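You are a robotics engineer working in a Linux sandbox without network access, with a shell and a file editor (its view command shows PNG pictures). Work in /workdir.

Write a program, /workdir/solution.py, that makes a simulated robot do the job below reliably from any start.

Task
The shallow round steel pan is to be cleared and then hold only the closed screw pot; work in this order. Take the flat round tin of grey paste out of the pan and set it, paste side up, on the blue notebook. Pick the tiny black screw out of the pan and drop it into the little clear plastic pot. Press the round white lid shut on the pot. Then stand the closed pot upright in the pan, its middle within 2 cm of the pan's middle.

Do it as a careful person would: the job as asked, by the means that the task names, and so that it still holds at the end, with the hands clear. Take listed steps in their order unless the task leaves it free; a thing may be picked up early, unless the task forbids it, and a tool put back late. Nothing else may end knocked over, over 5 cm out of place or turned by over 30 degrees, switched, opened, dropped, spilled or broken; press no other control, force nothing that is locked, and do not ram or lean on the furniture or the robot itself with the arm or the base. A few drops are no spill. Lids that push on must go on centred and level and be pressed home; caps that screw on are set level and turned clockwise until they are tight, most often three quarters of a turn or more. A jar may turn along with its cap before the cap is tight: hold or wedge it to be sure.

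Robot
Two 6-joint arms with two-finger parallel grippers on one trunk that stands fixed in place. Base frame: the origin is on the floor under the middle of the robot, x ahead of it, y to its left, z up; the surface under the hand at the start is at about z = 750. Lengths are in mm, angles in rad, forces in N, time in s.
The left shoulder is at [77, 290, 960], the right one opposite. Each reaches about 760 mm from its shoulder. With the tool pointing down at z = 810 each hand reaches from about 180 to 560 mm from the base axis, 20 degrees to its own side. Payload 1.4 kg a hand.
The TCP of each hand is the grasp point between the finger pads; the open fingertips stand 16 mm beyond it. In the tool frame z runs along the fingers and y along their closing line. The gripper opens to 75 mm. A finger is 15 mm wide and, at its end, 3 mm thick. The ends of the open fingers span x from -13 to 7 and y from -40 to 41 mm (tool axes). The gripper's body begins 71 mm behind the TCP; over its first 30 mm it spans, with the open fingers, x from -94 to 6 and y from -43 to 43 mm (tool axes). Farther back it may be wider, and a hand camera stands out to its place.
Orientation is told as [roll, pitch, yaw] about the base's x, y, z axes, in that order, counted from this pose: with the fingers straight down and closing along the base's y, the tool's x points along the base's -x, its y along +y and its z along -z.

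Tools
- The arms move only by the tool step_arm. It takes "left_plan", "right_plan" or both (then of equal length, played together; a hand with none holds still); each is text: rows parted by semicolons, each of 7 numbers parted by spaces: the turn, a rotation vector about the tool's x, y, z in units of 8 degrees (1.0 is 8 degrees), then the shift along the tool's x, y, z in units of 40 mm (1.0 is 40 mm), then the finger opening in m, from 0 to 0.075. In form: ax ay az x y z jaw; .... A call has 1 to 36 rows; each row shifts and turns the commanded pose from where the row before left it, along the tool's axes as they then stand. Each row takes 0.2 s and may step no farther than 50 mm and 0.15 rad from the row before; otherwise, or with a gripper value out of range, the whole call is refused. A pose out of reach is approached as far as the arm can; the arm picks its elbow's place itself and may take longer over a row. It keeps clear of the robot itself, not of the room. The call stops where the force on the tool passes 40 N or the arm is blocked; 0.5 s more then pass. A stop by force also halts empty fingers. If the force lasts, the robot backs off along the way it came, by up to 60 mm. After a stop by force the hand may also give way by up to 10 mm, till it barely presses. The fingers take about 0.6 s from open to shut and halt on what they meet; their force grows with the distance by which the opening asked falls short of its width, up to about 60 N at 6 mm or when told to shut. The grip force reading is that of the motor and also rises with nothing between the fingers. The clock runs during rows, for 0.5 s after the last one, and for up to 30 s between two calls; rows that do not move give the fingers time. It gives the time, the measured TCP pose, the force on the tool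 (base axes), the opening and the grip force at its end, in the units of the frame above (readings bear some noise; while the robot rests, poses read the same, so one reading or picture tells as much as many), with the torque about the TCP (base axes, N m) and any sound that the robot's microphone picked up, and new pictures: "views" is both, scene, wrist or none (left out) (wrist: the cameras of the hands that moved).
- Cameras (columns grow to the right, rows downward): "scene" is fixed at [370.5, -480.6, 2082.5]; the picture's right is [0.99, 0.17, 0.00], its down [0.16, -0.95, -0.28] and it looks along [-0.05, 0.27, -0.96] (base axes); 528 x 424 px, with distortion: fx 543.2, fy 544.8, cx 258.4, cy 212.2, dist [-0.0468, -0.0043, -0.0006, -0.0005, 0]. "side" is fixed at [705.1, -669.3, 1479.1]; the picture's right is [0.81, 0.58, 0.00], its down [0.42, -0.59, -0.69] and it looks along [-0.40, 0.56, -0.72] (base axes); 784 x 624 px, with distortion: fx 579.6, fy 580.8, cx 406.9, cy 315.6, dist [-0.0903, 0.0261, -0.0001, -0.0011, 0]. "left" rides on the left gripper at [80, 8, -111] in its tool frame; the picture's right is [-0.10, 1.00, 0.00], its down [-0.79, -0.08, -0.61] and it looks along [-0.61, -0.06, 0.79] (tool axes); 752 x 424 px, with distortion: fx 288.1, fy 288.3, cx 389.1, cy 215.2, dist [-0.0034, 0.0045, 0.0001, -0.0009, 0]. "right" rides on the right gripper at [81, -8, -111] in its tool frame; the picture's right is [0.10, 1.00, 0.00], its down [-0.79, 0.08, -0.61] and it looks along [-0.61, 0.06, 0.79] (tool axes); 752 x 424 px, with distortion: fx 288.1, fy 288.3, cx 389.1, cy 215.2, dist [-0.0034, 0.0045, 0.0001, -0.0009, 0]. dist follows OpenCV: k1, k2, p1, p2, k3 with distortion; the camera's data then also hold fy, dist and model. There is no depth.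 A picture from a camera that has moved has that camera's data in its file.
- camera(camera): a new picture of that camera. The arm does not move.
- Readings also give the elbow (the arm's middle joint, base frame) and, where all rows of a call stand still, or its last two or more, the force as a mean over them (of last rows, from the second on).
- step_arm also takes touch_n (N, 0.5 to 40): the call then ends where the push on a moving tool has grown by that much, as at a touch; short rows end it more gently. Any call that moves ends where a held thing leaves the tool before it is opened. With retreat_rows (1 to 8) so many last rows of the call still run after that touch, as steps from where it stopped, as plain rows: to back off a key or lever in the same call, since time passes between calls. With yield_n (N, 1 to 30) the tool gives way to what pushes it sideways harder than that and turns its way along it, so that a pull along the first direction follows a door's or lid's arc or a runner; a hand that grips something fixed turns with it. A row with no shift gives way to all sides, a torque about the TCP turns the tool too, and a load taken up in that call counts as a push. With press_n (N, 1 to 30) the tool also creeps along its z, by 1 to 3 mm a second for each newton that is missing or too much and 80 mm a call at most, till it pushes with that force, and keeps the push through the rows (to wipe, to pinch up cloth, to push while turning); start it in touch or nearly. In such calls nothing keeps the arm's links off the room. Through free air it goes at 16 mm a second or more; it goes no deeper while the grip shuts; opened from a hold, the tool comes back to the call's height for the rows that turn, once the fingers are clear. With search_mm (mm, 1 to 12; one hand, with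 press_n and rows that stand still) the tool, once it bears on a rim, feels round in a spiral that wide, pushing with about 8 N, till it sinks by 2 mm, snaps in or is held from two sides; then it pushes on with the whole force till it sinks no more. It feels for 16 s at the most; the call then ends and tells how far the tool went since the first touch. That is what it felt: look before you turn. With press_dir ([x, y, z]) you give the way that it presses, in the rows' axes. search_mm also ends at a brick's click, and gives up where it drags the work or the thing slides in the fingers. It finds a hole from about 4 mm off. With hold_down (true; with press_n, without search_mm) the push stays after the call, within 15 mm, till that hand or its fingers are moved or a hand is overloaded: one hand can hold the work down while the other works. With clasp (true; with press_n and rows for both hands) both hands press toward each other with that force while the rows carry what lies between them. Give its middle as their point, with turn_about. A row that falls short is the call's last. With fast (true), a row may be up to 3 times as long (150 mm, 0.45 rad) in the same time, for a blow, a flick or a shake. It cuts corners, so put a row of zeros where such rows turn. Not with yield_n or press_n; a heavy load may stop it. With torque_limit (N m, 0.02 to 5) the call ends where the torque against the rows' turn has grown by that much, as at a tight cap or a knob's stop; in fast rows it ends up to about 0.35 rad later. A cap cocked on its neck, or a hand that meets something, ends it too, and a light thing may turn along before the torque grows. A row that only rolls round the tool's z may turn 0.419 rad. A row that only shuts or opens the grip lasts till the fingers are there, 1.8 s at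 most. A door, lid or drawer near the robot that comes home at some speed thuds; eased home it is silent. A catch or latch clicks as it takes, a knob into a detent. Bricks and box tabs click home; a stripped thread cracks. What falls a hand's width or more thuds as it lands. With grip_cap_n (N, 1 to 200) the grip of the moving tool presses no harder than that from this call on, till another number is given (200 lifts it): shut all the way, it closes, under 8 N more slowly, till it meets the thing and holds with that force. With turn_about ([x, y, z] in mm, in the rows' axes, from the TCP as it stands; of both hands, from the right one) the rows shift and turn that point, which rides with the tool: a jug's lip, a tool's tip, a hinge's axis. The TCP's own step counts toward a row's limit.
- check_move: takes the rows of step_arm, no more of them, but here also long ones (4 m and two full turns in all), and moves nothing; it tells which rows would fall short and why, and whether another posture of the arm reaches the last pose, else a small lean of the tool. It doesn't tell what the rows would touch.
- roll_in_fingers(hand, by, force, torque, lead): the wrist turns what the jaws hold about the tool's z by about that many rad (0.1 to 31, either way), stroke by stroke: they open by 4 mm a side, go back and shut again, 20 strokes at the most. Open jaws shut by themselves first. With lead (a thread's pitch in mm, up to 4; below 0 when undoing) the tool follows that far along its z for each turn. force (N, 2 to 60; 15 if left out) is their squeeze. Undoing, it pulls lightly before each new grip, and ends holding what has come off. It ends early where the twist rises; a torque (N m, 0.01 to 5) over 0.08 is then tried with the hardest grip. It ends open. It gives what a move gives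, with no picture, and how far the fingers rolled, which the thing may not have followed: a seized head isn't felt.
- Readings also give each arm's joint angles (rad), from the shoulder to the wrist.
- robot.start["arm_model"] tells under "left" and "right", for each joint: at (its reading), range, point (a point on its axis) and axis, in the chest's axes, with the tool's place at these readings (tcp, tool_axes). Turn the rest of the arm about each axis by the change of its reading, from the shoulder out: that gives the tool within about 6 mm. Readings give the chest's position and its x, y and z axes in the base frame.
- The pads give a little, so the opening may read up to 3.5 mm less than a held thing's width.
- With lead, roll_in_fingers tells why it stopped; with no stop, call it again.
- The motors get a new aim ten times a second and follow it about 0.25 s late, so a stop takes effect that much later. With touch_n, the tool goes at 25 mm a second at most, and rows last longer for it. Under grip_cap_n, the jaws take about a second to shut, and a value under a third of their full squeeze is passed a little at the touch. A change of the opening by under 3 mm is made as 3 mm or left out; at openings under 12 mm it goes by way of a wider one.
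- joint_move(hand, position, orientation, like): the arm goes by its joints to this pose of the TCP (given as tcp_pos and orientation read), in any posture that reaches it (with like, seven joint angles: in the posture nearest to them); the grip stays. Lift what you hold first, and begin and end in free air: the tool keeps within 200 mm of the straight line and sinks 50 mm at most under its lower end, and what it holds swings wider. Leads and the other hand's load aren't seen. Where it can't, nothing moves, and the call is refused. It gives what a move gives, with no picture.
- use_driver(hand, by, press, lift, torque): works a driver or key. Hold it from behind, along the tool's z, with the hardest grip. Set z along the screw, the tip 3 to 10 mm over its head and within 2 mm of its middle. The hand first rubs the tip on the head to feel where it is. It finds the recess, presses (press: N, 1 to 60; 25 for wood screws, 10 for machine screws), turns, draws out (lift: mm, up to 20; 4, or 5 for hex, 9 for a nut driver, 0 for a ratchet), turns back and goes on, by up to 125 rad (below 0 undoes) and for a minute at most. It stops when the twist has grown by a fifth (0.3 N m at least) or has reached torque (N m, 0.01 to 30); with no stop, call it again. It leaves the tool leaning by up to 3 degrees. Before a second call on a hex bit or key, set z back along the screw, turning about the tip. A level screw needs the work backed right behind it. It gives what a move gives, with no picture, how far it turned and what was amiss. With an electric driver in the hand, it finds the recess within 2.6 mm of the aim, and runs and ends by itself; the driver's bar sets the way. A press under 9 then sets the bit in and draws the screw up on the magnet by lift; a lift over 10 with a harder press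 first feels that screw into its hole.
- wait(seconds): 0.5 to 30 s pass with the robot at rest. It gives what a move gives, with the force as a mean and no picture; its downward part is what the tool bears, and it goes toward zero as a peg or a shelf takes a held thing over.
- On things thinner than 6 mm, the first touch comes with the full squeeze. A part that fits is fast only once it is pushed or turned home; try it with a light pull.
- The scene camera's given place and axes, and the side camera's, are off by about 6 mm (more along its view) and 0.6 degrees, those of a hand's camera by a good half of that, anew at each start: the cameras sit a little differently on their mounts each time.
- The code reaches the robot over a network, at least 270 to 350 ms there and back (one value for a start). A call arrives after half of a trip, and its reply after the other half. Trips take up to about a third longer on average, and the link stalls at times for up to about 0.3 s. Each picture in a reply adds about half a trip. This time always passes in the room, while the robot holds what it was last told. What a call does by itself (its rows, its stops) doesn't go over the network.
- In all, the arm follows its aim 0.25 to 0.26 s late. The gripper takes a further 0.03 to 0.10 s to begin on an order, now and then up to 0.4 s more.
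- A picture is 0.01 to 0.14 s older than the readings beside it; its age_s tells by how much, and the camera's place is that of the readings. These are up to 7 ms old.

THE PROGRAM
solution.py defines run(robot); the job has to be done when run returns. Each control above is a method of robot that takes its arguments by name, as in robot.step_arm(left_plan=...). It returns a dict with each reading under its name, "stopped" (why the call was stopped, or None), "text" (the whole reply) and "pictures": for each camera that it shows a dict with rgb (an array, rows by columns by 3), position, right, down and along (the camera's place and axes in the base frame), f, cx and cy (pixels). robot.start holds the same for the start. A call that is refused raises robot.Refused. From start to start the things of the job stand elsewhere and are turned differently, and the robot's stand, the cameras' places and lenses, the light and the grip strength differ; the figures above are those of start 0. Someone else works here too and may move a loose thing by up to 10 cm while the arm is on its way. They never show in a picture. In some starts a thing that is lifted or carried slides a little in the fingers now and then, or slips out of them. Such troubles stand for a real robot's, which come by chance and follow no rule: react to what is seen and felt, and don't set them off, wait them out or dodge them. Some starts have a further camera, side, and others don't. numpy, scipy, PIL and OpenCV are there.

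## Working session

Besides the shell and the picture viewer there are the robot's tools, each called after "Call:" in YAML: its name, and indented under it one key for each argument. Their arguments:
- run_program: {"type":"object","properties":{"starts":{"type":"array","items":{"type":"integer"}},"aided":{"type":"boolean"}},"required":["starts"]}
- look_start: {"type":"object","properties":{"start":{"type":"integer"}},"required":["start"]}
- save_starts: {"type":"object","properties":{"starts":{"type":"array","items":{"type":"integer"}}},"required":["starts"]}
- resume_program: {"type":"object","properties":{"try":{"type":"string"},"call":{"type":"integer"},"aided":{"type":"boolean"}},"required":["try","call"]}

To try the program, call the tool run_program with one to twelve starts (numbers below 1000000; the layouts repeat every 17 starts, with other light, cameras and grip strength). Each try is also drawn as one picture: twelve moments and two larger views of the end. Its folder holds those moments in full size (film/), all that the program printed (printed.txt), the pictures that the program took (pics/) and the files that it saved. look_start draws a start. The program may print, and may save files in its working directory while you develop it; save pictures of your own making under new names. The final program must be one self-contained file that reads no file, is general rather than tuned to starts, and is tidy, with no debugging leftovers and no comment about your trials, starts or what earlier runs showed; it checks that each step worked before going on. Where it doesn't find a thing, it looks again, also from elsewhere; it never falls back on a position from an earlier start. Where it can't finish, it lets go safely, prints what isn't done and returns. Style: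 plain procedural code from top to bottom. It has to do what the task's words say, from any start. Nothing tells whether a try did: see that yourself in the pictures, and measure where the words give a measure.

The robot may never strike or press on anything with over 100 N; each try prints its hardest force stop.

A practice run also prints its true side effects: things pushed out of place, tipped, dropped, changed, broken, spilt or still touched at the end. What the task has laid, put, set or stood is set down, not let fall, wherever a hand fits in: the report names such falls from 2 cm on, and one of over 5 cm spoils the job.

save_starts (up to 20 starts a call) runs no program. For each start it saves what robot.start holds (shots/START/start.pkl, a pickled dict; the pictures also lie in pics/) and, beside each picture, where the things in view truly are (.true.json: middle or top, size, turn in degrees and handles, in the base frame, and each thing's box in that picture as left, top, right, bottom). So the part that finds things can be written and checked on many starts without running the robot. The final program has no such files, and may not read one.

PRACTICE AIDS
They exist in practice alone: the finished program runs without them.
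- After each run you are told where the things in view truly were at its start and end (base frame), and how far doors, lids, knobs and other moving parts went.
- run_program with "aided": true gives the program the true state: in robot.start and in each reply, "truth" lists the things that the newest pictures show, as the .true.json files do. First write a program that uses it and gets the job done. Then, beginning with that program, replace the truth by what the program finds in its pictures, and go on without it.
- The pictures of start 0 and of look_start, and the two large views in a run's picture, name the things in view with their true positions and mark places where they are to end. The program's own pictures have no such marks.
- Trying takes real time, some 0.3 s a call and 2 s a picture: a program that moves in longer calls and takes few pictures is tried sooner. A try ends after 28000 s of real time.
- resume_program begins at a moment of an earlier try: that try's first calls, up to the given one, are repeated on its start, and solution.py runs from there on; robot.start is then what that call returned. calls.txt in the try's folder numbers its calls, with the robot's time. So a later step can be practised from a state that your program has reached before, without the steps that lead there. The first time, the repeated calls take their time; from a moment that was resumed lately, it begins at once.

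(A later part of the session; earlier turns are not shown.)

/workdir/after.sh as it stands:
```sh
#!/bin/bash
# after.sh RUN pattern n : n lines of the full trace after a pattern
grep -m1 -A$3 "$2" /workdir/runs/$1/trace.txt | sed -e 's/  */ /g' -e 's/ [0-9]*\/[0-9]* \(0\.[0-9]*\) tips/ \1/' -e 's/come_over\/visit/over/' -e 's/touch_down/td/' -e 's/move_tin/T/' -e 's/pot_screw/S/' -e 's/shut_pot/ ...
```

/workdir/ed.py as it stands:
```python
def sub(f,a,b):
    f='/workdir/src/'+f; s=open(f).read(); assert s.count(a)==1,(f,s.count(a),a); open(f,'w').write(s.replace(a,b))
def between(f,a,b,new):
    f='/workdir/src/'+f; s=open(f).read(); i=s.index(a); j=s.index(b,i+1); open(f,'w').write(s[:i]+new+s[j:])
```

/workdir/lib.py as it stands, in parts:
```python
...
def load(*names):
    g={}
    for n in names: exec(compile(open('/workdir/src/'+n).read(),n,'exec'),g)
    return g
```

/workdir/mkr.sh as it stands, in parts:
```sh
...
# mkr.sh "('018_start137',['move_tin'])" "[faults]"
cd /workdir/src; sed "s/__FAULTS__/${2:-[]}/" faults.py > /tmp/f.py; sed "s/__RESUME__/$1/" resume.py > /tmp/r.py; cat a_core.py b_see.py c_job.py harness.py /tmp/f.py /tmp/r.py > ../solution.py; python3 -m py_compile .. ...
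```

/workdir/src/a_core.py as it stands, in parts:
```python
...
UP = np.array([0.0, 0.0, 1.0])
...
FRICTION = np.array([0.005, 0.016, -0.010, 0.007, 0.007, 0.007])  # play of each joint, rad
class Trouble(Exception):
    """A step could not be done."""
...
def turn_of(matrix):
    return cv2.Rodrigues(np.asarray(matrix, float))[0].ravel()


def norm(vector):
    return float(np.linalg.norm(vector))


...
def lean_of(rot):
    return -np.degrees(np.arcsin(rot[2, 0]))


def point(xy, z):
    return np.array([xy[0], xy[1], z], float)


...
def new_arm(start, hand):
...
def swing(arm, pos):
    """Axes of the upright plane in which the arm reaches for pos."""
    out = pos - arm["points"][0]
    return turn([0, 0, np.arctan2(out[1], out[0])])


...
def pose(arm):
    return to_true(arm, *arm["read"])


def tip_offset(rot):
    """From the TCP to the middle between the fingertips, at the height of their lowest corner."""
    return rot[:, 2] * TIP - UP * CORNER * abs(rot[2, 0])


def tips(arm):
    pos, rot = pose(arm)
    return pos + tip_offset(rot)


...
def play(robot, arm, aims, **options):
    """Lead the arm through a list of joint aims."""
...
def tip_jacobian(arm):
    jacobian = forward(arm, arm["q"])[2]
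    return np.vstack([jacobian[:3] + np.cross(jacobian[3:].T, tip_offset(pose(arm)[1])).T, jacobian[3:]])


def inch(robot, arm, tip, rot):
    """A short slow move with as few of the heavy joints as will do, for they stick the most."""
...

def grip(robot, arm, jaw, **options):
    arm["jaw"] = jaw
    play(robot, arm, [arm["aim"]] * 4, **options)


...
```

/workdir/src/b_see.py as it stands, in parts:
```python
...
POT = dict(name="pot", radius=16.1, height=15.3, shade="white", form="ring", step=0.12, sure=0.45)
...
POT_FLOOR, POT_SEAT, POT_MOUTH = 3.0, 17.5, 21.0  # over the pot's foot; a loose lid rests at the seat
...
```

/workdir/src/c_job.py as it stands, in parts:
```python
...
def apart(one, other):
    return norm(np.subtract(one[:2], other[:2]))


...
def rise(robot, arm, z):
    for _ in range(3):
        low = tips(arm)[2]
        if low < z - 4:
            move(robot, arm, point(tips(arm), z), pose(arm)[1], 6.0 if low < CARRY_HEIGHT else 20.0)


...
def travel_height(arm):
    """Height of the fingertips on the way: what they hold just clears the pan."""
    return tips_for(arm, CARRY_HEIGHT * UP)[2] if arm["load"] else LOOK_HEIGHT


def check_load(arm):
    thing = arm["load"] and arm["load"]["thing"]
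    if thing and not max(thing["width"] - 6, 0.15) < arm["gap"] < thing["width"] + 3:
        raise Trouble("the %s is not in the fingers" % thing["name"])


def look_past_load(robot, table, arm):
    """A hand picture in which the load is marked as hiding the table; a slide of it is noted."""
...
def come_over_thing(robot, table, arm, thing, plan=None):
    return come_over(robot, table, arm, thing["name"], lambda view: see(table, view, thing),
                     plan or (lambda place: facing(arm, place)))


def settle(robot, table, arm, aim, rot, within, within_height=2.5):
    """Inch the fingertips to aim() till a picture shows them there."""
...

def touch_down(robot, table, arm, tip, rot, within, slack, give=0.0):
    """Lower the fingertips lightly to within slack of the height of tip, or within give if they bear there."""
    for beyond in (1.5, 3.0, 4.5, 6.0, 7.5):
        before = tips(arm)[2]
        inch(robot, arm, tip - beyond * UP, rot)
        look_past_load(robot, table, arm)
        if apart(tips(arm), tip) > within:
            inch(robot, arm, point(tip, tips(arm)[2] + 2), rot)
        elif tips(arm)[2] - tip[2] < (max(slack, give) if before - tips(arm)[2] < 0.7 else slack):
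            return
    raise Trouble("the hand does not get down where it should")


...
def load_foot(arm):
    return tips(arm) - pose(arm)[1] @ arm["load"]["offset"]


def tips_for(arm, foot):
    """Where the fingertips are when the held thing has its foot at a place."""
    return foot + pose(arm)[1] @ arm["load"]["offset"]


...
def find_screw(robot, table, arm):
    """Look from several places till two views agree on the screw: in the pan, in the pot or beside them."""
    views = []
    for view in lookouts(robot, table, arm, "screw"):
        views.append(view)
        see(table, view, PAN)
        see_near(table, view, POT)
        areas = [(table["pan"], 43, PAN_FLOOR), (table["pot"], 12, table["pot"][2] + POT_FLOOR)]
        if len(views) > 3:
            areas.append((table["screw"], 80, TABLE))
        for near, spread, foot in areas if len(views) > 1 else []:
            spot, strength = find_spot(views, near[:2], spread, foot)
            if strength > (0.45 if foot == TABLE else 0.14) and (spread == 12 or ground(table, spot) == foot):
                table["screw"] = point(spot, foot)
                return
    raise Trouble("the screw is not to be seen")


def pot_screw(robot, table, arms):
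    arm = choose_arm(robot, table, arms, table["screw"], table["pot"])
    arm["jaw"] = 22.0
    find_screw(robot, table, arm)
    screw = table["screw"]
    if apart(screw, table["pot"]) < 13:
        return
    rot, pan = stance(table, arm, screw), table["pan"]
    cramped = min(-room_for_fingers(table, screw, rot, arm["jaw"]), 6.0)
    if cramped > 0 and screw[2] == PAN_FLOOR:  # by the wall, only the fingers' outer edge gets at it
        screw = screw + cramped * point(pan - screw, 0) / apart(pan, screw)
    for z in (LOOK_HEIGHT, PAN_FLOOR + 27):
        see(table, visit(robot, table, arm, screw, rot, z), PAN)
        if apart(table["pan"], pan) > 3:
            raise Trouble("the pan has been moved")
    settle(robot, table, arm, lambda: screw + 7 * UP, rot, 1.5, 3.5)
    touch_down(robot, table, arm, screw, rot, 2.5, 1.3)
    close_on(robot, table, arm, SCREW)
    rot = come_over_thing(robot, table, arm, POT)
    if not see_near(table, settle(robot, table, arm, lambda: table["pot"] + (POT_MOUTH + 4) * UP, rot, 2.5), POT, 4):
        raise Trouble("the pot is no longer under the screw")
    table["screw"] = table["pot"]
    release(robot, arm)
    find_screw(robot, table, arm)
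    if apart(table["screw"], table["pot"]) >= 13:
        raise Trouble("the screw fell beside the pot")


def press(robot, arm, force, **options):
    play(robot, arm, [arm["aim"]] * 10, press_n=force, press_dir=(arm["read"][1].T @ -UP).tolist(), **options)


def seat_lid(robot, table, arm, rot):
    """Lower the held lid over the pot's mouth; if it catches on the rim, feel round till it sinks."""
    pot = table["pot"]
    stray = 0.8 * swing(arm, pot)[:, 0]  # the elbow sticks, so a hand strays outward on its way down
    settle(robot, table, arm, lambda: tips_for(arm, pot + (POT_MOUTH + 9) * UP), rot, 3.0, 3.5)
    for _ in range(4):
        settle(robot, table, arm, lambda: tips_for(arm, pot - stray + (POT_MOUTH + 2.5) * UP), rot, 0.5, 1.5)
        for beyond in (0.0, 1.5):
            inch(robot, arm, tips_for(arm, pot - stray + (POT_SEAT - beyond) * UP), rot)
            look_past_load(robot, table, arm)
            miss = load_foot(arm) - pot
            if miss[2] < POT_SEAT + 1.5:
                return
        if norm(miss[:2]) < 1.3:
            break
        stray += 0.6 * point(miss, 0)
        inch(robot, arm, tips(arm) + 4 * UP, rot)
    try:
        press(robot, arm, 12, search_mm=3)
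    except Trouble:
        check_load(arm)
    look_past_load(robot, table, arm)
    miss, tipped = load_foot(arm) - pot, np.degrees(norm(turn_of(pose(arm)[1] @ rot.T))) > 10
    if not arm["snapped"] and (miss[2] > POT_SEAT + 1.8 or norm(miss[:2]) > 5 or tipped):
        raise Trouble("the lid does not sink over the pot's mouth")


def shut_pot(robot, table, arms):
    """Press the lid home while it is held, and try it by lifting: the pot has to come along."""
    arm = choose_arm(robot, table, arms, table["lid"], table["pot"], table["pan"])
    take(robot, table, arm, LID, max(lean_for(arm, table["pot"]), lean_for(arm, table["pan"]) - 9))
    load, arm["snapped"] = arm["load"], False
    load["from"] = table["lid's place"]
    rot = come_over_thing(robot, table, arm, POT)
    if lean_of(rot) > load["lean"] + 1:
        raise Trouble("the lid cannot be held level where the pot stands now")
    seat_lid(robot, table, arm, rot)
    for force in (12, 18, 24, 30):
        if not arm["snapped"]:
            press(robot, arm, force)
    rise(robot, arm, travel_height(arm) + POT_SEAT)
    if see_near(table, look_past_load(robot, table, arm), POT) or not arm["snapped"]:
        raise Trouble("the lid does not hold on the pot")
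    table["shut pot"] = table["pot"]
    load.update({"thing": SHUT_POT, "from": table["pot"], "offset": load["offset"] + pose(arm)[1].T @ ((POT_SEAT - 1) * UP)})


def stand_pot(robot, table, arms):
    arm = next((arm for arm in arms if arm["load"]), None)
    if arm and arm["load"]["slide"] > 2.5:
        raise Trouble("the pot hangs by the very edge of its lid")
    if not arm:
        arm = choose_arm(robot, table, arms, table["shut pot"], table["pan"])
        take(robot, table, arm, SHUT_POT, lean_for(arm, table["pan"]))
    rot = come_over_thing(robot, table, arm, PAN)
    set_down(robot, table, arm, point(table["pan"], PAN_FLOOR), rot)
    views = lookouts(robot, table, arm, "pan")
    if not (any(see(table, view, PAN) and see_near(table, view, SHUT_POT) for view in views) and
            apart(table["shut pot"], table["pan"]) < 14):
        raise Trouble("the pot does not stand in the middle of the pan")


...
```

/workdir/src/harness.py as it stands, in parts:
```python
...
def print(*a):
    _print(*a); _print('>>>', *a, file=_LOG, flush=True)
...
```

Call:
run_program:
  starts: [138,141,145,146,147,148,149,150]
  aided: true

```text
start 138: the program ran to its end; ended at 406 s after 149 calls; force stops 0; side effects: none; picture: runs/021_start138/film.png
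truly, at the start (base frame, mm): thermal paste tin middle [400.0, 3.0, 766.0], turned 90.0 degrees; notebook middle [303.0, -222.0, 756.0], turned 74.0 degrees; screw pot middle [352.0, 205.0, 761.0], turned 57.0 degrees; parts dish top [400.0, 20.0, 760.0], turned 90.0 degrees; screw pot lid middle [320.0, 140.0, 754.0], turned 90.0 degrees; steel parts dish middle [400.0, 20.0, 766.0], turned 90.0 degrees; paste spreader middle [560.0, -83.0, 754.0], turned 94.0 degrees; cleaning cloth middle [565.0, -342.0, 751.0], its own corners [[645.0, -381.0, 751.0], [643.0, -381.0, 752.0], [485.0, -377.0, 752.0], [486.0, -378.0, 751.0]], 54% lying open; laptop charging plug middle [635.0, 239.0, 755.0], turned -180.0 degrees
truly, at the end (base frame, mm): thermal paste tin middle [330.0, -226.0, 769.0], turned 33.0 degrees; notebook middle [303.0, -222.0, 756.0], turned 74.0 degrees; screw pot middle [401.0, 20.0, 771.0], turned 35.0 degrees; parts dish top [400.0, 20.0, 761.0], turned 90.0 degrees; cleaning cloth middle [565.0, -342.0, 751.0], its own corners [[645.0, -381.0, 751.0], [643.0, -381.0, 752.0], [485.0, -377.0, 752.0], [486.0, -378.0, 751.0]], 54% lying open; charger lead middle [621.0, 448.0, 753.0]
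truly, parts that move: test button slides from 0 (shut) to 2 (open) mm: -0 at the start, -0 to -0 on the way, -0 at the end; erase button slides from 0 (shut) to 2 (open) mm: -0 at the start, -0 to -0 on the way, -0 at the end
While dropping the screw into the pot: injected drop of the screw.
   [call 132 t=358.1] heard: snap
The job is done.
cpu 32

start 141: the program ran to its end; ended at 495 s after 191 calls; force stops 0; side effects: none; picture: runs/021_start141/film.png
truly, at the start (base frame, mm): thermal paste tin middle [500.0, 53.0, 766.0], turned 90.0 degrees; notebook middle [460.0, -205.0, 756.0], turned 78.0 degrees; screw pot middle [466.0, 297.0, 761.0], turned 84.0 degrees; parts dish top [500.0, 70.0, 760.0], turned 90.0 degrees; screw pot lid middle [420.0, 190.0, 754.0], turned 90.0 degrees; steel parts dish middle [500.0, 70.0, 766.0], turned 90.0 degrees; paste spreader middle [660.0, -32.0, 754.0], turned 94.0 degrees
truly, at the end (base frame, mm): thermal paste tin middle [431.0, -193.0, 769.0], turned 81.0 degrees; notebook middle [460.0, -205.0, 756.0], turned 78.0 degrees; screw pot middle [502.0, 72.0, 771.0], turned 57.0 degrees; parts dish top [502.0, 72.0, 761.0], turned 92.0 degrees
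truly, parts that move: test button slides from 0 (shut) to 2 (open) mm: -0 at the start, -0 to -0 on the way, -0 at the end; erase button slides from 0 (shut) to 2 (open) mm: -0 at the start, -0 to -0 on the way, -0 at the end
While dropping the screw into the pot: injected drop of the screw.
While dropping the screw into the pot: the hand does not get down where it should.
   [call 166 t=426.0] heard: snap
The job is done.
cpu 40

start 145: the program ran to its end; ended at 400 s after 150 calls; force stops 0; side effects: none; picture: runs/021_start145/film.png
truly, at the start (base frame, mm): thermal paste tin middle [450.0, 3.0, 766.0], turned 90.0 degrees; notebook middle [393.0, -265.0, 756.0], turned -48.0 degrees; screw pot middle [438.0, 131.0, 761.0], turned -119.0 degrees; parts dish top [450.0, 20.0, 760.0], turned 90.0 degrees; screw pot lid middle [370.0, 140.0, 754.0], turned 90.0 degrees; steel parts dish middle [450.0, 20.0, 766.0], turned 90.0 degrees; paste spreader middle [610.0, -83.0, 754.0], turned 94.0 degrees
truly, at the end (base frame, mm): thermal paste tin middle [409.0, -252.0, 769.0], turned 29.0 degrees; notebook middle [393.0, -265.0, 756.0], turned -48.0 degrees; screw pot middle [452.0, 20.0, 771.0], turned -129.0 degrees; parts dish top [450.0, 20.0, 761.0], turned 90.0 degrees; cleaning cloth middle [615.0, -342.0, 751.0], its own corners [[695.0, -381.0, 751.0], [693.0, -381.0, 752.0], [535.0, -377.0, 752.0], [536.0, -378.0, 751.0]], 54% lying open; test button middle [640.0, 562.0, 785.0], slid to -0.0 (shut 0.0, open 2.0); drive tester middle [625.0, 625.0, 768.0], turned 90.0 degrees
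truly, parts that move: test button slides from 0 (shut) to 2 (open) mm: -0 at the start, -0 to -0 on the way, -0 at the end
While dropping the screw into the pot: injected drop of the screw.
   [call 129 t=345.8] heard: snap
The job is done.
cpu 30

start 146: the program ran to its end; ended at 399 s after 153 calls; force stops 0; side effects: none; picture: runs/021_start146/film.png
truly, at the start (base frame, mm): thermal paste tin middle [400.0, -47.0, 766.0], turned 90.0 degrees; notebook middle [350.0, -280.0, 756.0], turned 70.0 degrees; screw pot middle [323.0, 194.0, 761.0], turned 95.0 degrees; parts dish top [400.0, -30.0, 760.0], turned 90.0 degrees; screw pot lid middle [320.0, 90.0, 754.0], turned 90.0 degrees; steel parts dish middle [400.0, -30.0, 766.0], turned 90.0 degrees; paste spreader middle [560.0, -132.0, 754.0], turned 94.0 degrees; laptop charging plug middle [635.0, 189.0, 755.0], turned -180.0 degrees; cleaning cloth middle [565.0, -392.0, 751.0], its own corners [[645.0, -431.0, 751.0], [644.0, -431.0, 752.0], [485.0, -427.0, 752.0], [486.0, -428.0, 751.0]], 54% lying open
truly, at the end (base frame, mm): thermal paste tin middle [322.0, -278.0, 769.0], turned 29.0 degrees; notebook middle [350.0, -280.0, 756.0], turned 70.0 degrees; screw pot middle [400.0, -30.0, 771.0], turned 73.0 degrees; parts dish top [400.0, -30.0, 761.0], turned 90.0 degrees; test button middle [590.0, 512.0, 785.0], slid to -0.0 (shut 0.0, open 2.0); cleaning cloth middle [565.0, -392.0, 751.0], its own corners [[645.0, -431.0, 751.0], [644.0, -431.0, 752.0], [485.0, -427.0, 752.0], [486.0, -428.0, 751.0]], 54% lying open; drive tester middle [575.0, 575.0, 768.0], turned 90.0 degrees; charger lead middle [620.0, 399.0, 753.0]
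truly, parts that move: test button slides from 0 (shut) to 2 (open) mm: -0 at the start, -0 to -0 on the way, -0 at the end; erase button slides from 0 (shut) to 2 (open) mm: -0 at the start, -0 to -0 on the way, -0 at the end
While dropping the screw into the pot: injected drop of the screw.
   [call 136 t=353.2] heard: snap
The job is done.
cpu 33

start 147: the program ran to its end; ended at 392 s after 151 calls; force stops 0; side effects: none; picture: runs/021_start147/film.png
truly, at the start (base frame, mm): thermal paste tin middle [450.0, 3.0, 766.0], turned 90.0 degrees; notebook middle [330.0, -229.0, 756.0], turned 6.0 degrees; screw pot middle [437.0, 193.0, 761.0], turned -119.0 degrees; parts dish top [450.0, 20.0, 760.0], turned 90.0 degrees; screw pot lid middle [370.0, 140.0, 754.0], turned 90.0 degrees; steel parts dish middle [450.0, 20.0, 766.0], turned 90.0 degrees; cleaning cloth middle [615.0, -342.0, 751.0], its own corners [[695.0, -381.0, 751.0], [694.0, -381.0, 752.0], [535.0, -377.0, 752.0], [536.0, -378.0, 751.0]], 54% lying open; laptop charging plug middle [685.0, 239.0, 755.0], turned -180.0 degrees
truly, at the end (base frame, mm): thermal paste tin middle [336.0, -241.0, 769.0], turned 38.0 degrees; notebook middle [330.0, -229.0, 756.0], turned 6.0 degrees; screw pot middle [450.0, 22.0, 771.0], turned -141.0 degrees; parts dish top [450.0, 22.0, 761.0], turned 88.0 degrees; test button middle [640.0, 562.0, 785.0], slid to -0.0 (shut 0.0, open 2.0); charger lead middle [670.0, 449.0, 753.0]; drive tester middle [625.0, 625.0, 768.0], turned 90.0 degrees; cleaning cloth middle [615.0, -342.0, 751.0], its own corners [[695.0, -381.0, 751.0], [694.0, -381.0, 752.0], [535.0, -377.0, 752.0], [536.0, -378.0, 751.0]], 54% lying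 open
truly, parts that move: test button slides from 0 (shut) to 2 (open) mm: -0 at the start, -0 to -0 on the way, -0 at the end
While dropping the screw into the pot: injected drop of the screw.
   [call 135 t=347.8] heard: snap
The job is done.
cpu 33

start 148: the program ran to its end; ended at 447 s after 141 calls; force stops 0; side effects: none; picture: runs/021_start148/film.png
truly, at the start (base frame, mm): thermal paste tin middle [450.0, 53.0, 766.0], turned 90.0 degrees; notebook middle [367.0, -164.0, 756.0], turned 50.0 degrees; screw pot middle [471.0, 331.0, 761.0], turned -144.0 degrees; parts dish top [450.0, 70.0, 760.0], turned 90.0 degrees; screw pot lid middle [370.0, 190.0, 754.0], turned 90.0 degrees; steel parts dish middle [450.0, 70.0, 766.0], turned 90.0 degrees; paste spreader middle [610.0, -32.0, 754.0], turned 94.0 degrees; laptop charging plug middle [685.0, 289.0, 755.0], turned -180.0 degrees
truly, at the end (base frame, mm): thermal paste tin middle [414.0, -180.0, 769.0], turned 99.0 degrees; notebook middle [367.0, -164.0, 756.0], turned 50.0 degrees; screw pot middle [471.0, 331.0, 761.0], turned -144.0 degrees; parts dish top [450.0, 70.0, 761.0], turned 90.0 degrees; screw pot lid middle [370.0, 190.0, 754.0], turned 90.0 degrees; cleaning cloth middle [615.0, -292.0, 751.0], its own corners [[695.0, -331.0, 751.0], [694.0, -331.0, 752.0], [535.0, -327.0, 752.0], [536.0, -328.0, 751.0]], 54% lying open
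truly, parts that move: test button slides from 0 (shut) to 2 (open) mm: -0 at the start, -0 to -0 on the way, -0 at the end; erase button slides from 0 (shut) to 2 (open) mm: -0 at the start, -0 to -0 on the way, -0 at the end
While dropping the screw into the pot: injected drop of the screw.
While dropping the screw into the pot: the screw is not to be seen.
While dropping the screw into the pot: the screw is not to be seen.
While dropping the screw into the pot: the screw is not to be seen.
While dropping the screw into the pot: the screw is not to be seen.
Not done: dropping the screw into the pot, pressing the lid shut, standing the pot in the pan.
cpu 37

start 149: the program ran to its end; ended at 468 s after 173 calls; force stops 0; side effects: none; picture: runs/021_start149/film.png
truly, at the start (base frame, mm): thermal paste tin middle [400.0, 53.0, 766.0], turned 90.0 degrees; notebook middle [340.0, -134.0, 756.0], turned -101.0 degrees; screw pot middle [468.0, 189.0, 761.0], turned -120.0 degrees; parts dish top [400.0, 70.0, 760.0], turned 90.0 degrees; screw pot lid middle [320.0, 190.0, 754.0], turned 90.0 degrees; steel parts dish middle [400.0, 70.0, 766.0], turned 90.0 degrees; paste spreader middle [560.0, -32.0, 754.0], turned 94.0 degrees; laptop charging plug middle [635.0, 289.0, 755.0], turned -180.0 degrees; cleaning cloth middle [565.0, -292.0, 751.0], its own corners [[645.0, -331.0, 751.0], [644.0, -331.0, 752.0], [485.0, -327.0, 752.0], [486.0, -328.0, 751.0]], 54% lying open
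truly, at the end (base frame, mm): thermal paste tin middle [374.0, -155.0, 769.0], turned 39.0 degrees; notebook middle [340.0, -134.0, 756.0], turned -101.0 degrees; screw pot middle [401.0, 69.0, 771.0], turned -139.0 degrees; parts dish top [400.0, 70.0, 761.0], turned 90.0 degrees; cleaning cloth middle [565.0, -292.0, 751.0], its own corners [[645.0, -331.0, 751.0], [644.0, -331.0, 752.0], [485.0, -327.0, 752.0], [486.0, -328.0, 751.0]], 54% lying open; test button middle [590.0, 612.0, 785.0], slid to -0.0 (shut 0.0, open 2.0); charger lead middle [620.0, 499.0, 753.0]; screw pot lid middle [401.0, 69.0, 781.0], turned 80.0 degrees; erase button middle [614.0, 612.0, 785.0], slid to -0.0 (shut 0.0, open 2.0); steel parts dish middle [400.0, 70.0, 766.0], turned 90.0 degrees; drive tester middle [575.0, 675.0, 768.0], turned 90.0 degrees; laptop charging plug middle [635.0, 289.0, 755.0], turned -180.0 degrees
truly, parts that move: test button slides from 0 (shut) to 2 (open) mm: -0 at the start, -0 to -0 on the way, -0 at the end; erase button slides from 0 (shut) to 2 (open) mm: -0 at the start, -0 to -0 on the way, -0 at the end
While dropping the screw into the pot: injected drop of the screw.
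While dropping the screw into the pot: the screw is not in the fingers.
   [call 156 t=421.2] heard: snap
The job is done.
cpu 35

start 150: the program ran to its end; ended at 480 s after 188 calls; force stops 1, the hardest at 40 N; side effects: none; picture: runs/021_start150/film.png
truly, at the start (base frame, mm): thermal paste tin middle [450.0, 3.0, 766.0], turned 90.0 degrees; notebook middle [370.0, -266.0, 756.0], turned -59.0 degrees; screw pot middle [497.0, 162.0, 761.0], turned 106.0 degrees; parts dish top [450.0, 20.0, 760.0], turned 90.0 degrees; screw pot lid middle [370.0, 140.0, 754.0], turned 90.0 degrees; steel parts dish middle [450.0, 20.0, 766.0], turned 90.0 degrees; paste spreader middle [610.0, -82.0, 754.0], turned 94.0 degrees; cleaning cloth middle [615.0, -342.0, 751.0], its own corners [[695.0, -381.0, 751.0], [694.0, -381.0, 752.0], [535.0, -377.0, 752.0], [536.0, -378.0, 751.0]], 54% lying open; laptop charging plug middle [685.0, 239.0, 755.0], turned -180.0 degrees
truly, at the end (base frame, mm): thermal paste tin middle [415.0, -245.0, 769.0], turned 31.0 degrees; notebook middle [370.0, -266.0, 756.0], turned -59.0 degrees; screw pot middle [451.0, 19.0, 771.0], turned 91.0 degrees; parts dish top [450.0, 20.0, 761.0], turned 90.0 degrees; cleaning cloth middle [615.0, -342.0, 751.0], its own corners [[695.0, -381.0, 751.0], [694.0, -381.0, 752.0], [535.0, -377.0, 752.0], [536.0, -378.0, 751.0]], 54% lying open; test button middle [640.0, 562.0, 785.0], slid to -0.0 (shut 0.0, open 2.0); drive tester middle [625.0, 625.0, 768.0], turned 90.0 degrees; charger lead middle [670.0, 449.0, 753.0]; erase button middle [664.0, 562.0, 785.0], slid to -0.0 (shut 0.0, open 2.0)
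truly, parts that move: test button slides from 0 (shut) to 2 (open) mm: -0 at the start, -0 to -0 on the way, -0 at the end; erase button slides from 0 (shut) to 2 (open) mm: -0 at the start, -0 to -0 on the way, -0 at the end
While dropping the screw into the pot: injected drop of the screw.
   [call 99 t=255.0] stops so far: 1, the hardest at 40 N | row 2 (left hand): the force on the tool passed its limit at 40 N (the readings are from after the stop)
While dropping the screw into the pot: the left arm stopped: stopped in row 2 (left hand): the force on the tool passed its limit at 40 N (the readings are from after the stop); the commanded pose is now the measured one.
   [call 171 t=434.2] heard: snap | stops so far: 1, the hardest at 40 N
The job is done.
cpu 36
```

```bash
cd /workdir && ./after.sh 021_start148 'INJECTED drop' 42 | grep -v 'pot 12\|n. 12\|pan 1\|n. 43'; echo ------; ./after.sh 021_start150 'INJECTED drop' 32 | grep -v 'pot 12\|n. 12\|pan 1\|n. 43'
```

```text
>>> INJECTED drop of screw at [436.9 147.1 789.6] f 0.20
>>> While dropping the screw into the pot: injected drop of the screw.
 pot (scene) 12 f750 -> [381.9 310. ] r0.966 s-0.02
 pot (scene) 130 f750 -> [476.7 320.1] r0.986 s0.74
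 pot (scene) 30 f760 -> [429.3 79.7] r1.009 s-0.00
 pot (scene) 130 f763 -> [479. 315.9] r0.972 s0.66
 64 l S/find 0.79 [436.9 147.5 818.9] l3 g22.1 | screw[436, 136, 752]/0
 66 l S/find 0.78 [464.1 135. 819.5] l3 g22.1 |
 68 l S/find 0.83 [476.5 206.2 820.9] l3 g22.1 |
 70 l S/find 0.84 [425.4 76.2 819.8] l3 g22.1 |
 spot n4 80 f750 -> [439.6 128.1] s0.36
 72 l S/find 0.78 [401.9 249.1 821.4] l3 g22.1 |
 spot n5 80 f750 -> [439.6 128.1] s0.36
 74 l S/find 0.80 [343.8 98.3 818.4] l3 g22.1 |
 spot n6 80 f750 -> [439.6 128.1] s0.36
 76 l S/find 0.84 [318.2 196.2 822. ] l3 g22.1 |
 spot n7 80 f750 -> [439.5 128.1] s0.36
 78 l S/find 0.82 [515.5 111.8 822.9] l12 g22.1 |
------
>>> INJECTED drop of screw at [462.4 69. 786.2] f 0.05
>>> While dropping the screw into the pot: injected drop of the screw.
 pot (scene) 12 f750 -> [537.9 253.5] r1.002 s-0.00
 pot (scene) 130 f750 -> [490.8 163.5] r1.005 s0.77
 pot (scene) 30 f760 -> [419.2 -4.6] r1.088 s0.00
 pot (scene) 130 f763 -> [491.9 158.4] r0.991 s0.71
 81 l S/find 0.90 [460.6 65.7 816.7] l6 g22.1 | screw[447, 31, 762]/180
 83 l S/find 0.91 [488.4 55.6 816.2] l9 g22.1 |
 85 l S/visit 0.93 [441.9 33.1 818.3] l6 g22.1 |
 87 l S/visit 0.93 [440.7 33.5 787.2] l6 g22.1 |
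 89 l S/settle 0.93 [443. 32.7 771.2] l6 g22.1 |
 91 l S/settle 0.93 [442.2 33.3 767.7] l6 g22.1 |
 93 l S/td 0.93 [443.2 32.7 762.5] l6 g22.1 |
 95 l S/td 0.93 [444. 32.2 760.1] l6 g22.1 |
 98 l S/td 0.93 [443.5 32.4 760.1] l6 g22.1 |
>>> [call 99 t=255.0] stops so far: 1, the hardest at 40 N | row 2 (left hand): the force on the tool passed its limit at 40 N (the readings are from 
>>> While dropping the screw into the pot: the left arm stopped: stopped in row 2 (left hand): the force on the tool passed its limit at 40 N (the rea
101 l start_afresh/free_hand/visit 0.94 [439.5 34.7 785.7] l5 g0.3 | screw[444, 33, 788]/179
103 l start_afresh/free_hand/set_down/settle 0.94 [441.6 34.1 769.8] l5 g0.3 | screw[446, 33, 772]/179
105 l start_afresh/free_hand/set_down/td 0.93 [441.5 34. 760.8] l5 g0.3 | screw[446, 33, 762]/179
 pot (scene) 12 f750 -> [490.8 163.5] r1.003 s0.76
115 l S/find 0.94 [439.2 32.4 820.1] l6 g22.4 | screw[446, 33, 762]/180
117 l S/find 0.92 [467.2 17.4 820.5] l9 g22.4 |
119 l S/visit 0.94 [441.3 33. 820.9] l6 g22.4 |
121 l S/visit 0.94 [441.3 34.8 787. ] l6 g22.4 |
123 l S/settle 0.94 [440.7 34.4 768.3] l6 g22.4 |
125 l S/td 0.93 [441.1 34.1 760.3] l6 g22.4 |
```

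```bash
cd /workdir && python3 - <<'E'
from ed import *
sub('c_job.py','strength > (0.45 if','strength > (0.3 if')
between('c_job.py','''    for beyond in (1.5, 3.0, 4.5, 6.0, 7.5):
        before''','    raise Trouble("the hand does not get down','''    beyond = 1.5
    for _ in range(6):
        before = tips(arm)[2]
        inch(robot, arm, tip - beyond * UP, rot)
        look_past_load(robot, table, arm)
        if apart(tips(arm), tip) > within:
            inch(robot, arm, point(tip, tips(arm)[2] + 2), rot)
        elif tips(arm)[2] - tip[2] < (max(slack, give) if before - tips(arm)[2] < 0.7 else slack):
            return
        else:
            beyond += 1.5
''')
E
grep -n "" runs/020_start139/trace.txt | sed -n '/INJECTED shift of lid/,$p' | cut -d: -f2- | grep -v '^        ' | sed -e 's/  */ /g' -e 's/ [0-9]*\/[0-9]* \(0\.[0-9]*\) tips/ \1/' -e 's/shut_pot/L/' -e 's/stand_pot/P/' -e 's/touch_down/td/' | cut -c1-150
```

```text
>>> INJECTED shift of lid [-73.6 60. 0. ]
 81 l L/take/come_over/visit 0.87 [238.4 216.7 820.1] lean 3 gap 49.7 |
 83 l L/take/come_over/visit 0.88 [316.3 149. 820.2] lean 3 gap 49.7 |
 85 l L/take/visit 0.86 [317.8 149.6 775.4] lean 3 gap 49.7 |
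 87 l L/take/settle 0.86 [317.2 149.2 762.5] lean 2 gap 49.7 |
 89 l L/take/td 0.85 [316.5 149.5 750.6] lean 2 gap 49.7 |
 91 l L/take/close_on 0.87 [317. 150.2 750.5] lean 2 gap 36.1 | lid[321, 141, 754]/0
 95 l L/come_over/visit 0.95 [505. 253.7 791. ] lean 2 gap 36.1 | lid[506, 245, 794]/1
 97 l L/seat_lid/settle 0.96 [483.9 260.6 779.8] lean 2 gap 36.1 | lid[485, 251, 783]/0
 99 l L/seat_lid/settle 0.96 [484.3 261.7 775.3] lean 2 gap 36.1 | lid[485, 252, 778]/0
101 l L/seat_lid/settle 0.97 [484. 261.6 774.6] lean 1 gap 36.1 | lid[485, 252, 778]/1
103 l L/seat_lid/settle 0.97 [484. 261.7 774.6] lean 1 gap 36.1 |
105 l L/seat_lid/settle 0.98 [483.9 261.8 774.5] lean 1 gap 36.1 |
107 l L/seat_lid/settle 0.98 [483.8 261.8 774.4] lean 1 gap 36.1 |
109 l L/seat_lid 0.98 [486.1 261.5 771.7] lean 2 gap 36.1 | pot[484, 252, 761]/3 lid[487, 252, 775]/0
111 l L/seat_lid 0.98 [485.9 261.4 771.7] lean 2 gap 36.1 | screw[490, 248, 756]/63
114 l L/seat_lid/settle 0.98 [481.9 261.4 775.7] lean 1 gap 36.1 | pot[484, 252, 761]/2 lid[483, 252, 779]/1
116 l L/seat_lid/settle 0.98 [484.2 261.2 775.2] lean 1 gap 36.1 | lid[485, 252, 778]/1
118 l L/seat_lid/settle 0.98 [482.5 261.5 774.4] lean 1 gap 36.1 | lid[483, 252, 777]/1
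120 l L/seat_lid 0.98 [485.6 261.1 771.6] lean 1 gap 36.1 | pot[484, 252, 761]/3 lid[487, 252, 775]/1
122 l L/seat_lid 0.98 [485.2 261.1 771.5] lean 1 gap 36.1 | lid[486, 252, 775]/1
125 l L/seat_lid/settle 0.98 [481.7 261.5 771.1] lean 2 gap 36.1 | screw[489, 248, 756]/62 pot[483, 252, 761]/2 lid[483, 252, 774]/2
127 l L/seat_lid/settle 0.98 [481.7 261.8 772.1] lean 2 gap 36.1 | lid[482, 252, 775]/2
129 l L/seat_lid/settle 0.98 [481.7 261.8 772.8] lean 2 gap 36.1 |
131 l L/seat_lid 0.98 [484.9 261. 772.1] lean 2 gap 36.1 | screw[489, 248, 757]/62 pot[483, 252, 761]/3 lid[486, 252, 775]/2
133 l L/seat_lid 0.98 [484.7 261.1 772. ] lean 2 gap 36.1 | screw[489, 248, 756]/62 lid[485, 252, 775]/2
 press 12 [486.5 260.1 767.7] [2.3, -0.8, 12.2]
135 l L/seat_lid 0.98 [486.3 261. 769.5] lean 3 gap 36.1 | screw[489, 248, 756]/61 pot[484, 252, 761]/1 lid[487, 252, 773]/11
 slide 2.3 s0.80
 press 12 [486.2 260.9 768.8] [-0.1, -0.2, 13.7]
 press 18 [487. 260.7 767.6] [0.0, 0.4, 19.1]
 press 24 [489.6 260.8 765.2] [-1.6, 0.5, 23.5]
 press 30 [495.4 260.7 756.8] [-3.3, 0.3, 27.3]
143 l L 0.95 [485. 262. 815.9] lean 2 gap 36.1 | screw[486, 247, 756]/62 pot[479, 252, 761]/2 lid[485, 252, 828]/22
>>> While pressing the lid shut: the lid does not hold on the pot.
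145 l free_hand/visit 0.87 [315.2 156.2 799.6] lean 3 gap 36.1 | lid[318, 147, 812]/21
147 l free_hand/set_down/settle 0.86 [313.5 151. 759.5] lean 1 gap 36.1 | lid[317, 142, 772]/23
149 l free_hand/set_down/td 0.85 [318.2 148.1 750.7] lean 1 gap 36.1 | lid[322, 139, 764]/22
155 l L/take/come_over/visit 0.89 [317.6 148.2 818.3] lean 3 gap 49.0 | lid[318, 141, 754]/0
157 l L/take/visit 0.87 [314.1 151.4 774.9] lean 3 gap 49.0 |
159 l L/take/settle 0.88 [314.3 149. 762.3] lean 3 gap 49.0 |
161 l L/take/td 0.87 [314.6 149.6 750.7] lean 2 gap 49.0 |
163 l L/take/close_on 0.88 [315.1 150.3 750.6] lean 2 gap 36.1 | lid[318, 142, 754]/0
167 l L/come_over/visit 0.96 [502.7 254. 792.9] lean 2 gap 36.1 | lid[503, 245, 796]/0
169 l L/seat_lid/settle 0.97 [478.7 259.9 778.7] lean 2 gap 35.6 | lid[478, 250, 778]/2
 slide 4.8 s0.81
171 l L/seat_lid/settle 0.97 [478. 262.2 783.2] lean 2 gap 35.6 | lid[477, 253, 782]/2
173 l L/seat_lid/settle 0.98 [478.7 262.1 778.7] lean 1 gap 35.6 | lid[478, 253, 778]/2
175 l L/seat_lid 0.98 [479.5 262. 773.1] lean 1 gap 35.6 | screw[486, 248, 756]/60 pot[479, 253, 761]/0 lid[479, 253, 772]/2
 press 12 [480.7 262.1 769.4] [-1.6, -0.1, 12.0]
>>> [call 177 t=457.0] heard: snap
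 press 18 [480.9 262. 767.2] [-0.1, 0.2, 17.9]
180 l L 0.96 [480. 261.8 814.8] lean 1 gap 35.6 | screw[487, 247, 799]/61 pot[479, 252, 803]/1 lid[479, 252, 813]/1
>>> While standing the pot in the pan: the pot hangs by the very edge of its lid.
182 l free_hand/visit 0.96 [482.4 260.3 821.9] lean 3 gap 35.6 | screw[490, 246, 806]/63 pot[482, 251, 810]/3 lid[482, 251, 820]/3
184 l free_hand/set_down/settle 0.97 [473.9 263.5 778.1] lean 1 gap 35.6 | screw[481, 249, 762]/61 pot[473, 254, 767]/1 lid[473, 254, 777]/1
186 l free_hand/set_down/settle 0.98 [477. 263.1 777.2] lean 2 gap 35.6 | screw[484, 248, 762]/62 pot[477, 254, 766]/2 lid[476, 254, 776]/2
188 l free_hand/set_down/td 0.98 [478. 262.9 771.6] lean 2 gap 35.6 | screw[485, 248, 756]/62 pot[478, 253, 761]/2 lid[478, 253, 771]/2
194 l P/take/come_over/visit 0.96 [478.7 260.4 818.6] lean 3 gap 48.8 |
196 l P/take/visit 0.96 [476.8 262.6 793.7] lean 3 gap 48.8 |
198 l P/take/settle 0.98 [479.2 262.8 780.1] lean 3 gap 48.8 |
200 l P/take/settle 0.98 [477. 263.1 778.1] lean 2 gap 48.8 |
202 l P/take/td 0.97 [476.4 263.2 757.9] lean 1 gap 48.8 |
204 l P/take/close_on 0.97 [478. 263.1 757.6] lean 2 gap 36.1 | pot[477, 254, 761]/2 lid[477, 254, 771]/2
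208 l P/come_over/visit 0.74 [399.7 25.8 797.2] lean 1 gap 36.1 | screw[405, 12, 795]/61 pot[402, 20, 800]/1 lid[402, 20, 810]/1
210 l P/set_down/settle 0.78 [398.6 25. 778. ] lean 1 gap 36.1 | screw[404, 11, 776]/61 pot[401, 19, 781]/1 lid[401, 19, 791]/1
212 l P/set_down/td 0.80 [398.6 24.9 768. ] lean 1 gap 36.1 | screw[404, 11, 766]/61 pot[401, 19, 771]/1 lid[401, 19, 781]/1
217 l P/lookouts/visit 0.78 [393.3 25.1 818.5] lean 3 gap 49.0 | screw[404, 11, 766]/60 pot[401, 19, 771]/0 lid[401, 19, 781]/0
>>> The job is done.
>>> cpu 45
```

```bash
cd /workdir && cat > an41.py <<'E'
import pickle,glob,sys,numpy as np
sys.path.insert(0,'.')
np.set_printoptions(precision=1,suppress=True,linewidth=200)
src=open('src/a_core.py').read(); exec(src)
for d in sorted(sum([glob.glob('runs/'+p) for p in sys.argv[1:]],[])):
    try: start,log,views=pickle.load(open(d+'/log.pkl','rb')); moves=pickle.load(open(d+'/moves.pkl','rb'))
    except Exception: continue
    V=[v for v in views if 'seat_lid' in v['tag']]
    out=[]
    for a,b in zip(V,V[1:]):
        if a['tag'].endswith('settle') and b['tag'].endswith('seat_lid') and b['call']-a['call']==2:
            m=[m for m in moves if m['call']==b['call']][0]
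            arm=new_arm(start,a['hand']); P=swing(arm,a['pose'][0])
            def foot(v): return v['pose'][0]+tip_offset(v['pose'][1])-v['pose'][1]@v['load']['offset']
            pot=a['places']['pot']
            cmd=(m['aims'][-1]-m['aims'][2])*1000; got=(m['q']-m['q0'])*1000
            print(d[5:],'lean %2.0f'%lean_of(a['pose'][1]),'from',P.T@(foot(a)-pot),'to',P.T@(foot(b)-pot),'cmd',cmd[1:4].round(),'got',got[1:4].round(),'OK' if (foot(b)-pot)[2]<19 else '')
E
python3 an41.py '016*' '017*' '020*' '021*'
```

```text
016_start101 lean 12 from [-0.5  0.1 22.6] to [ 0.9  0.3 19.7] cmd [-25.  71. -81.] got [-31.  69. -81.] 
016_start103 lean  5 from [-0.3 -0.1 23.3] to [ 2.  -0.1 19.1] cmd [ 16.   0. -13.] got [ 11.   1. -19.] 
016_start105 lean  2 from [-0.2 -0.2 22.8] to [ 1.2  0.  19.7] cmd [ 13.   0. -10.] got [  2.   9. -20.] 
016_start110 lean 17 from [ 0.2 -0.1 22.8] to [ 2.3 -0.1 20.2] cmd [14.  0. -9.] got [  8.   1. -14.] 
016_start110 lean 14 from [ 0.3 -0.2 22.6] to [ 0.2 -0.1 20.5] cmd [ 15.   0. -10.] got [ 4.  4. -8.] 
016_start111 lean  8 from [ 0.1 -0.3 23.6] to [ 1.  -0.2 20.4] cmd [ 15.   0. -10.] got [10. -3. -5.] 
016_start112 lean  4 from [-0.1  0.3 22.7] to [ 0.  -0.3 20.6] cmd [ 18.   0. -14.] got [ 7.  2. -8.] 
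016_start113 lean  5 from [ 0.4  0.2 24.1] to [ 2.1  0.  18.2] cmd [ 17.   0. -11.] got [ 16.  -1. -16.] OK
016_start114 lean  6 from [-0.  -0.3 24.4] to [-0.3 -0.4 17.7] cmd [ 16.   0. -12.] got [ 14.   5. -17.] OK
016_start115 lean  2 from [ 0.6  0.1 22.4] to [ 0.6  0.1 21.1] cmd [12.  0. -6.] got [ 7. -5.  3.] 
016_start116 lean  5 from [ 0.5  0.3 22.7] to [ 1.5 -0.1 17.9] cmd [12.  0. -6.] got [ 11.   1. -14.] OK
016_start117 lean  2 from [-0.3 -0.2 23.3] to [ 1.   0.1 19.5] cmd [ 14.   0. -11.] got [  8.   2. -13.] 
016_start118 lean 14 from [-0.  -0.4 23.4] to [ 0.3  0.4 17.1] cmd [ 14.   0. -10.] got [ 14.   2. -14.] OK
017_start110 lean  8 from [-0.7  0.1 22.6] to [ 0.   0.1 16.8] cmd [12.  0. -9.] got [ 13.   4. -17.] OK
017_start119 lean  5 from [-0.5 -0.1 22.1] to [ 0.8 -0.  19.5] cmd [10.  0. -6.] got [  2.   9. -18.] 
017_start120 lean  2 from [-0.6 -0.3 22.6] to [ 0.1  0.2 20.6] cmd [ 14.   0. -10.] got [ 9. -5. -3.] 
017_start121 lean  2 from [-1.1  0.1 24.1] to [ 0.7  0.1 18.4] cmd [ 21.   0. -17.] got [ 17.   1. -22.] OK
017_start122 lean  2 from [-0.3  0.3 22.3] to [ 2.2 -0.1 20.8] cmd [12.  0. -6.] got [  3.   0. -13.] 
017_start123 lean  8 from [-0.9  0.1 22.3] to [-0.2 -0.  18.4] cmd [10.  0. -8.] got [ 14. -10.  -1.] OK
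017_start124 lean  2 from [-0.2 -0.1 24.1] to [-0.3 -0.1 17.7] cmd [ 17.   0. -10.] got [ 17.   0. -10.] OK
017_start125 lean  8 from [-0.4 -0.3 22.3] to [ 0.7 -0.4 18.6] cmd [11.  0. -6.] got [  8.   2. -11.] OK
017_start126 lean  3 from [-1.4  0.  23.7] to [-0.1 -0.  18.8] cmd [ 16.   0. -14.] got [ 13.   0. -15.] OK
017_start127 lean  8 from [-1.1 -0.2 22.9] to [ 1.2 -0.1 20.6] cmd [ 13.   0. -10.] got [  5.   3. -16.] 
017_start128 lean  2 from [-1.  -0.3 22.1] to [-1.2 -0.3 17.6] cmd [11.  0. -9.] got [12. -2. -7.] OK
017_start129 lean  2 from [-0.9 -0.2 22.8] to [-1.   0.4 17.7] cmd [ 18.   0. -14.] got [20. -3. -9.] OK
020_start139 lean  1 from [-0.2  0.4 23.9] to [ 2.1  0.3 21.2] cmd [15.  0. -9.] got [  8.  -3. -10.] 
020_start139 lean  1 from [-1.5 -0.1 23.8] to [ 1.7 -0.2 21.1] cmd [15.  0. -9.] got [  8.  -3. -15.] 
020_start139 lean  2 from [-2.3  0.2 22.3] to [ 0.9 -0.4 21.6] cmd [11.  0. -7.] got [ 7. -8. -7.] 
020_start139 lean  1 from [-0.7  0.3 23.3] to [ 0.2  0.3 17.7] cmd [14.  0. -9.] got [ 12.   2. -14.] OK
020_start140 lean  9 from [-0.3 -0.2 25.1] to [ 1.5 -0.2 20.4] cmd [ 16.   0. -10.] got [ 11.  -3. -11.] 
020_start142 lean  5 from [-1.1 -0.  22.3] to [ 1.4 -0.1 18.3] cmd [11.  0. -9.] got [ 10.  -1. -15.] OK
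020_start143 lean  2 from [-1.2  0.1 21.7] to [-0.1  0.1 20.3] cmd [ 11.   0. -10.] got [ 6. -2. -5.] 
020_start144 lean  8 from [-1.  -0.1 22.5] to [-0.5 -0.1 16.8] cmd [12.  0. -9.] got [ 13.   0. -11.] OK
021_start138 lean  2 from [-0.8  0.5 22. ] to [ 1.3  0.2 18.6] cmd [ 14.   0. -10.] got [  8.   2. -17.] OK
021_start141 lean  2 from [-0.3 -0.1 24. ] to [ 0.5 -0.1 20.7] cmd [ 16.   0. -10.] got [  8.   2. -12.] 
021_start145 lean  2 from [-0.3  0.2 23.3] to [-0.3 -0.2 17.8] cmd [14.  0. -8.] got [ 13.   0. -10.] OK
021_start146 lean  2 from [-1.1  0.2 22.5] to [-0.6  0.1 17.9] cmd [ 17.   0. -14.] got [ 15.   2. -15.] OK
021_start147 lean  3 from [-1.2  0.1 22.8] to [ 0.1 -0.1 20.2] cmd [ 13.   0. -11.] got [ 7. -1. -9.] 
021_start149 lean  1 from [-0.5 -0.1 22.6] to [ 1.1 -0.1 18.6] cmd [12.  0. -8.] got [ 12.  -3. -12.] OK
021_start150 lean  2 from [-0.5  0.1 21.6] to [ 0.7  0.2 17. ] cmd [ 9.  0. -5.] got [  6.   8. -20.] OK
```

```bash
cd /workdir && cp -r src src_v1 && python3 - <<'E'
from ed import *
sub('a_core.py','''def grip(robot''','''def sink(robot, arm, depth):
    """Lower the fingertips on the shoulder's arc: moved by one joint alone, they cannot stray."""
    need = np.zeros(6)
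    need[1] = -depth / tip_jacobian(arm)[2, 1]
    turning_back = need * arm["sense"] < 0
    play(robot, arm, np.linspace(arm["aim"], arm["aim"] + need + FRICTION * turning_back, 7)[1:])


def grip(robot''')
between('c_job.py','def seat_lid(','def shut_pot(','''def over_mouth(arm, pot):
    """Where the fingertips have to be for the shoulder's arc to take the held lid onto the pot's mouth."""
    arc = tip_jacobian(arm)[:3, 1]
    above = np.clip(load_foot(arm)[2] - pot[2] - POT_MOUTH, 2.0, 3.0)
    return tips_for(arm, pot + (POT_MOUTH - 0.5) * UP + arc / arc[2] * (above + 0.5))


def seat_lid(robot, table, arm):
    """Lower the held lid over the pot's mouth; if it keeps catching on the rim, feel round till it sinks."""
    for _ in range(3):
        rot, pot = come_over_thing(robot, table, arm, POT), table["pot"]
        if lean_of(rot) > arm["load"]["lean"] + 1:
            raise Trouble("the lid cannot be held level where the pot stands now")
        settle(robot, table, arm, lambda: tips_for(arm, pot + (POT_MOUTH + 9) * UP), rot, 3.0, 3.5)
        settle(robot, table, arm, lambda: over_mouth(arm, pot), rot, 0.5, 1.0)
        for _ in range(3):
            sink(robot, arm, load_foot(arm)[2] - pot[2] - POT_SEAT)
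            look_past_load(robot, table, arm)
            if load_foot(arm)[2] - pot[2] < POT_SEAT + 1.5:
                return
    try:
        press(robot, arm, 12, search_mm=3)
    except Trouble:
        check_load(arm)
    look_past_load(robot, table, arm)
    miss, tipped = load_foot(arm) - pot, np.degrees(norm(turn_of(pose(arm)[1] @ rot.T))) > 10
    if not arm["snapped"] and (miss[2] > POT_SEAT + 1.8 or norm(miss[:2]) > 5 or tipped):
        raise Trouble("the lid does not sink over the pot's mouth")


''')
sub('c_job.py','''    rot = come_over_thing(robot, table, arm, POT)
    if lean_of(rot) > load["lean"] + 1:
        raise Trouble("the lid cannot be held level where the pot stands now")
    seat_lid(robot, table, arm, rot)
''','''    seat_lid(robot, table, arm)
''')
E
cat > src/onlylid.py <<'E'

move_tin = pot_screw = stand_pot = lambda *a: None
def free_hand(*a): raise SystemExit if 0 else Trouble('dev stop')
E
./mk.sh a_core.py b_see.py c_job.py harness.py onlylid.py; grep -n "def visit" -A8 src/c_job.py
```

```text
201:def visit(robot, table, arm, xy, rot, z=None):
202-    """Go over a place and look from there."""
203-    if apart(xy, tips(arm)) > 15:
204-        rise(robot, arm, travel_height(arm))
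205-    move_exactly(robot, arm, point(xy, z or travel_height(arm)), rot, 14.0 if arm["load"] else 25.0)
206-    return look_past_load(robot, table, arm)
207-
208-
209-def lookouts(robot, table, arm, name):
```

```bash
cd /workdir && python3 - <<'E'
from ed import *
sub('c_job.py','''    for _ in range(3):
        rot, pot = come_over''','''    for _ in range(3):
        rise(robot, arm, travel_height(arm))
        rot, pot = come_over''')
E
./mk.sh a_core.py b_see.py c_job.py harness.py onlylid.py
```

```text
(no output)
```

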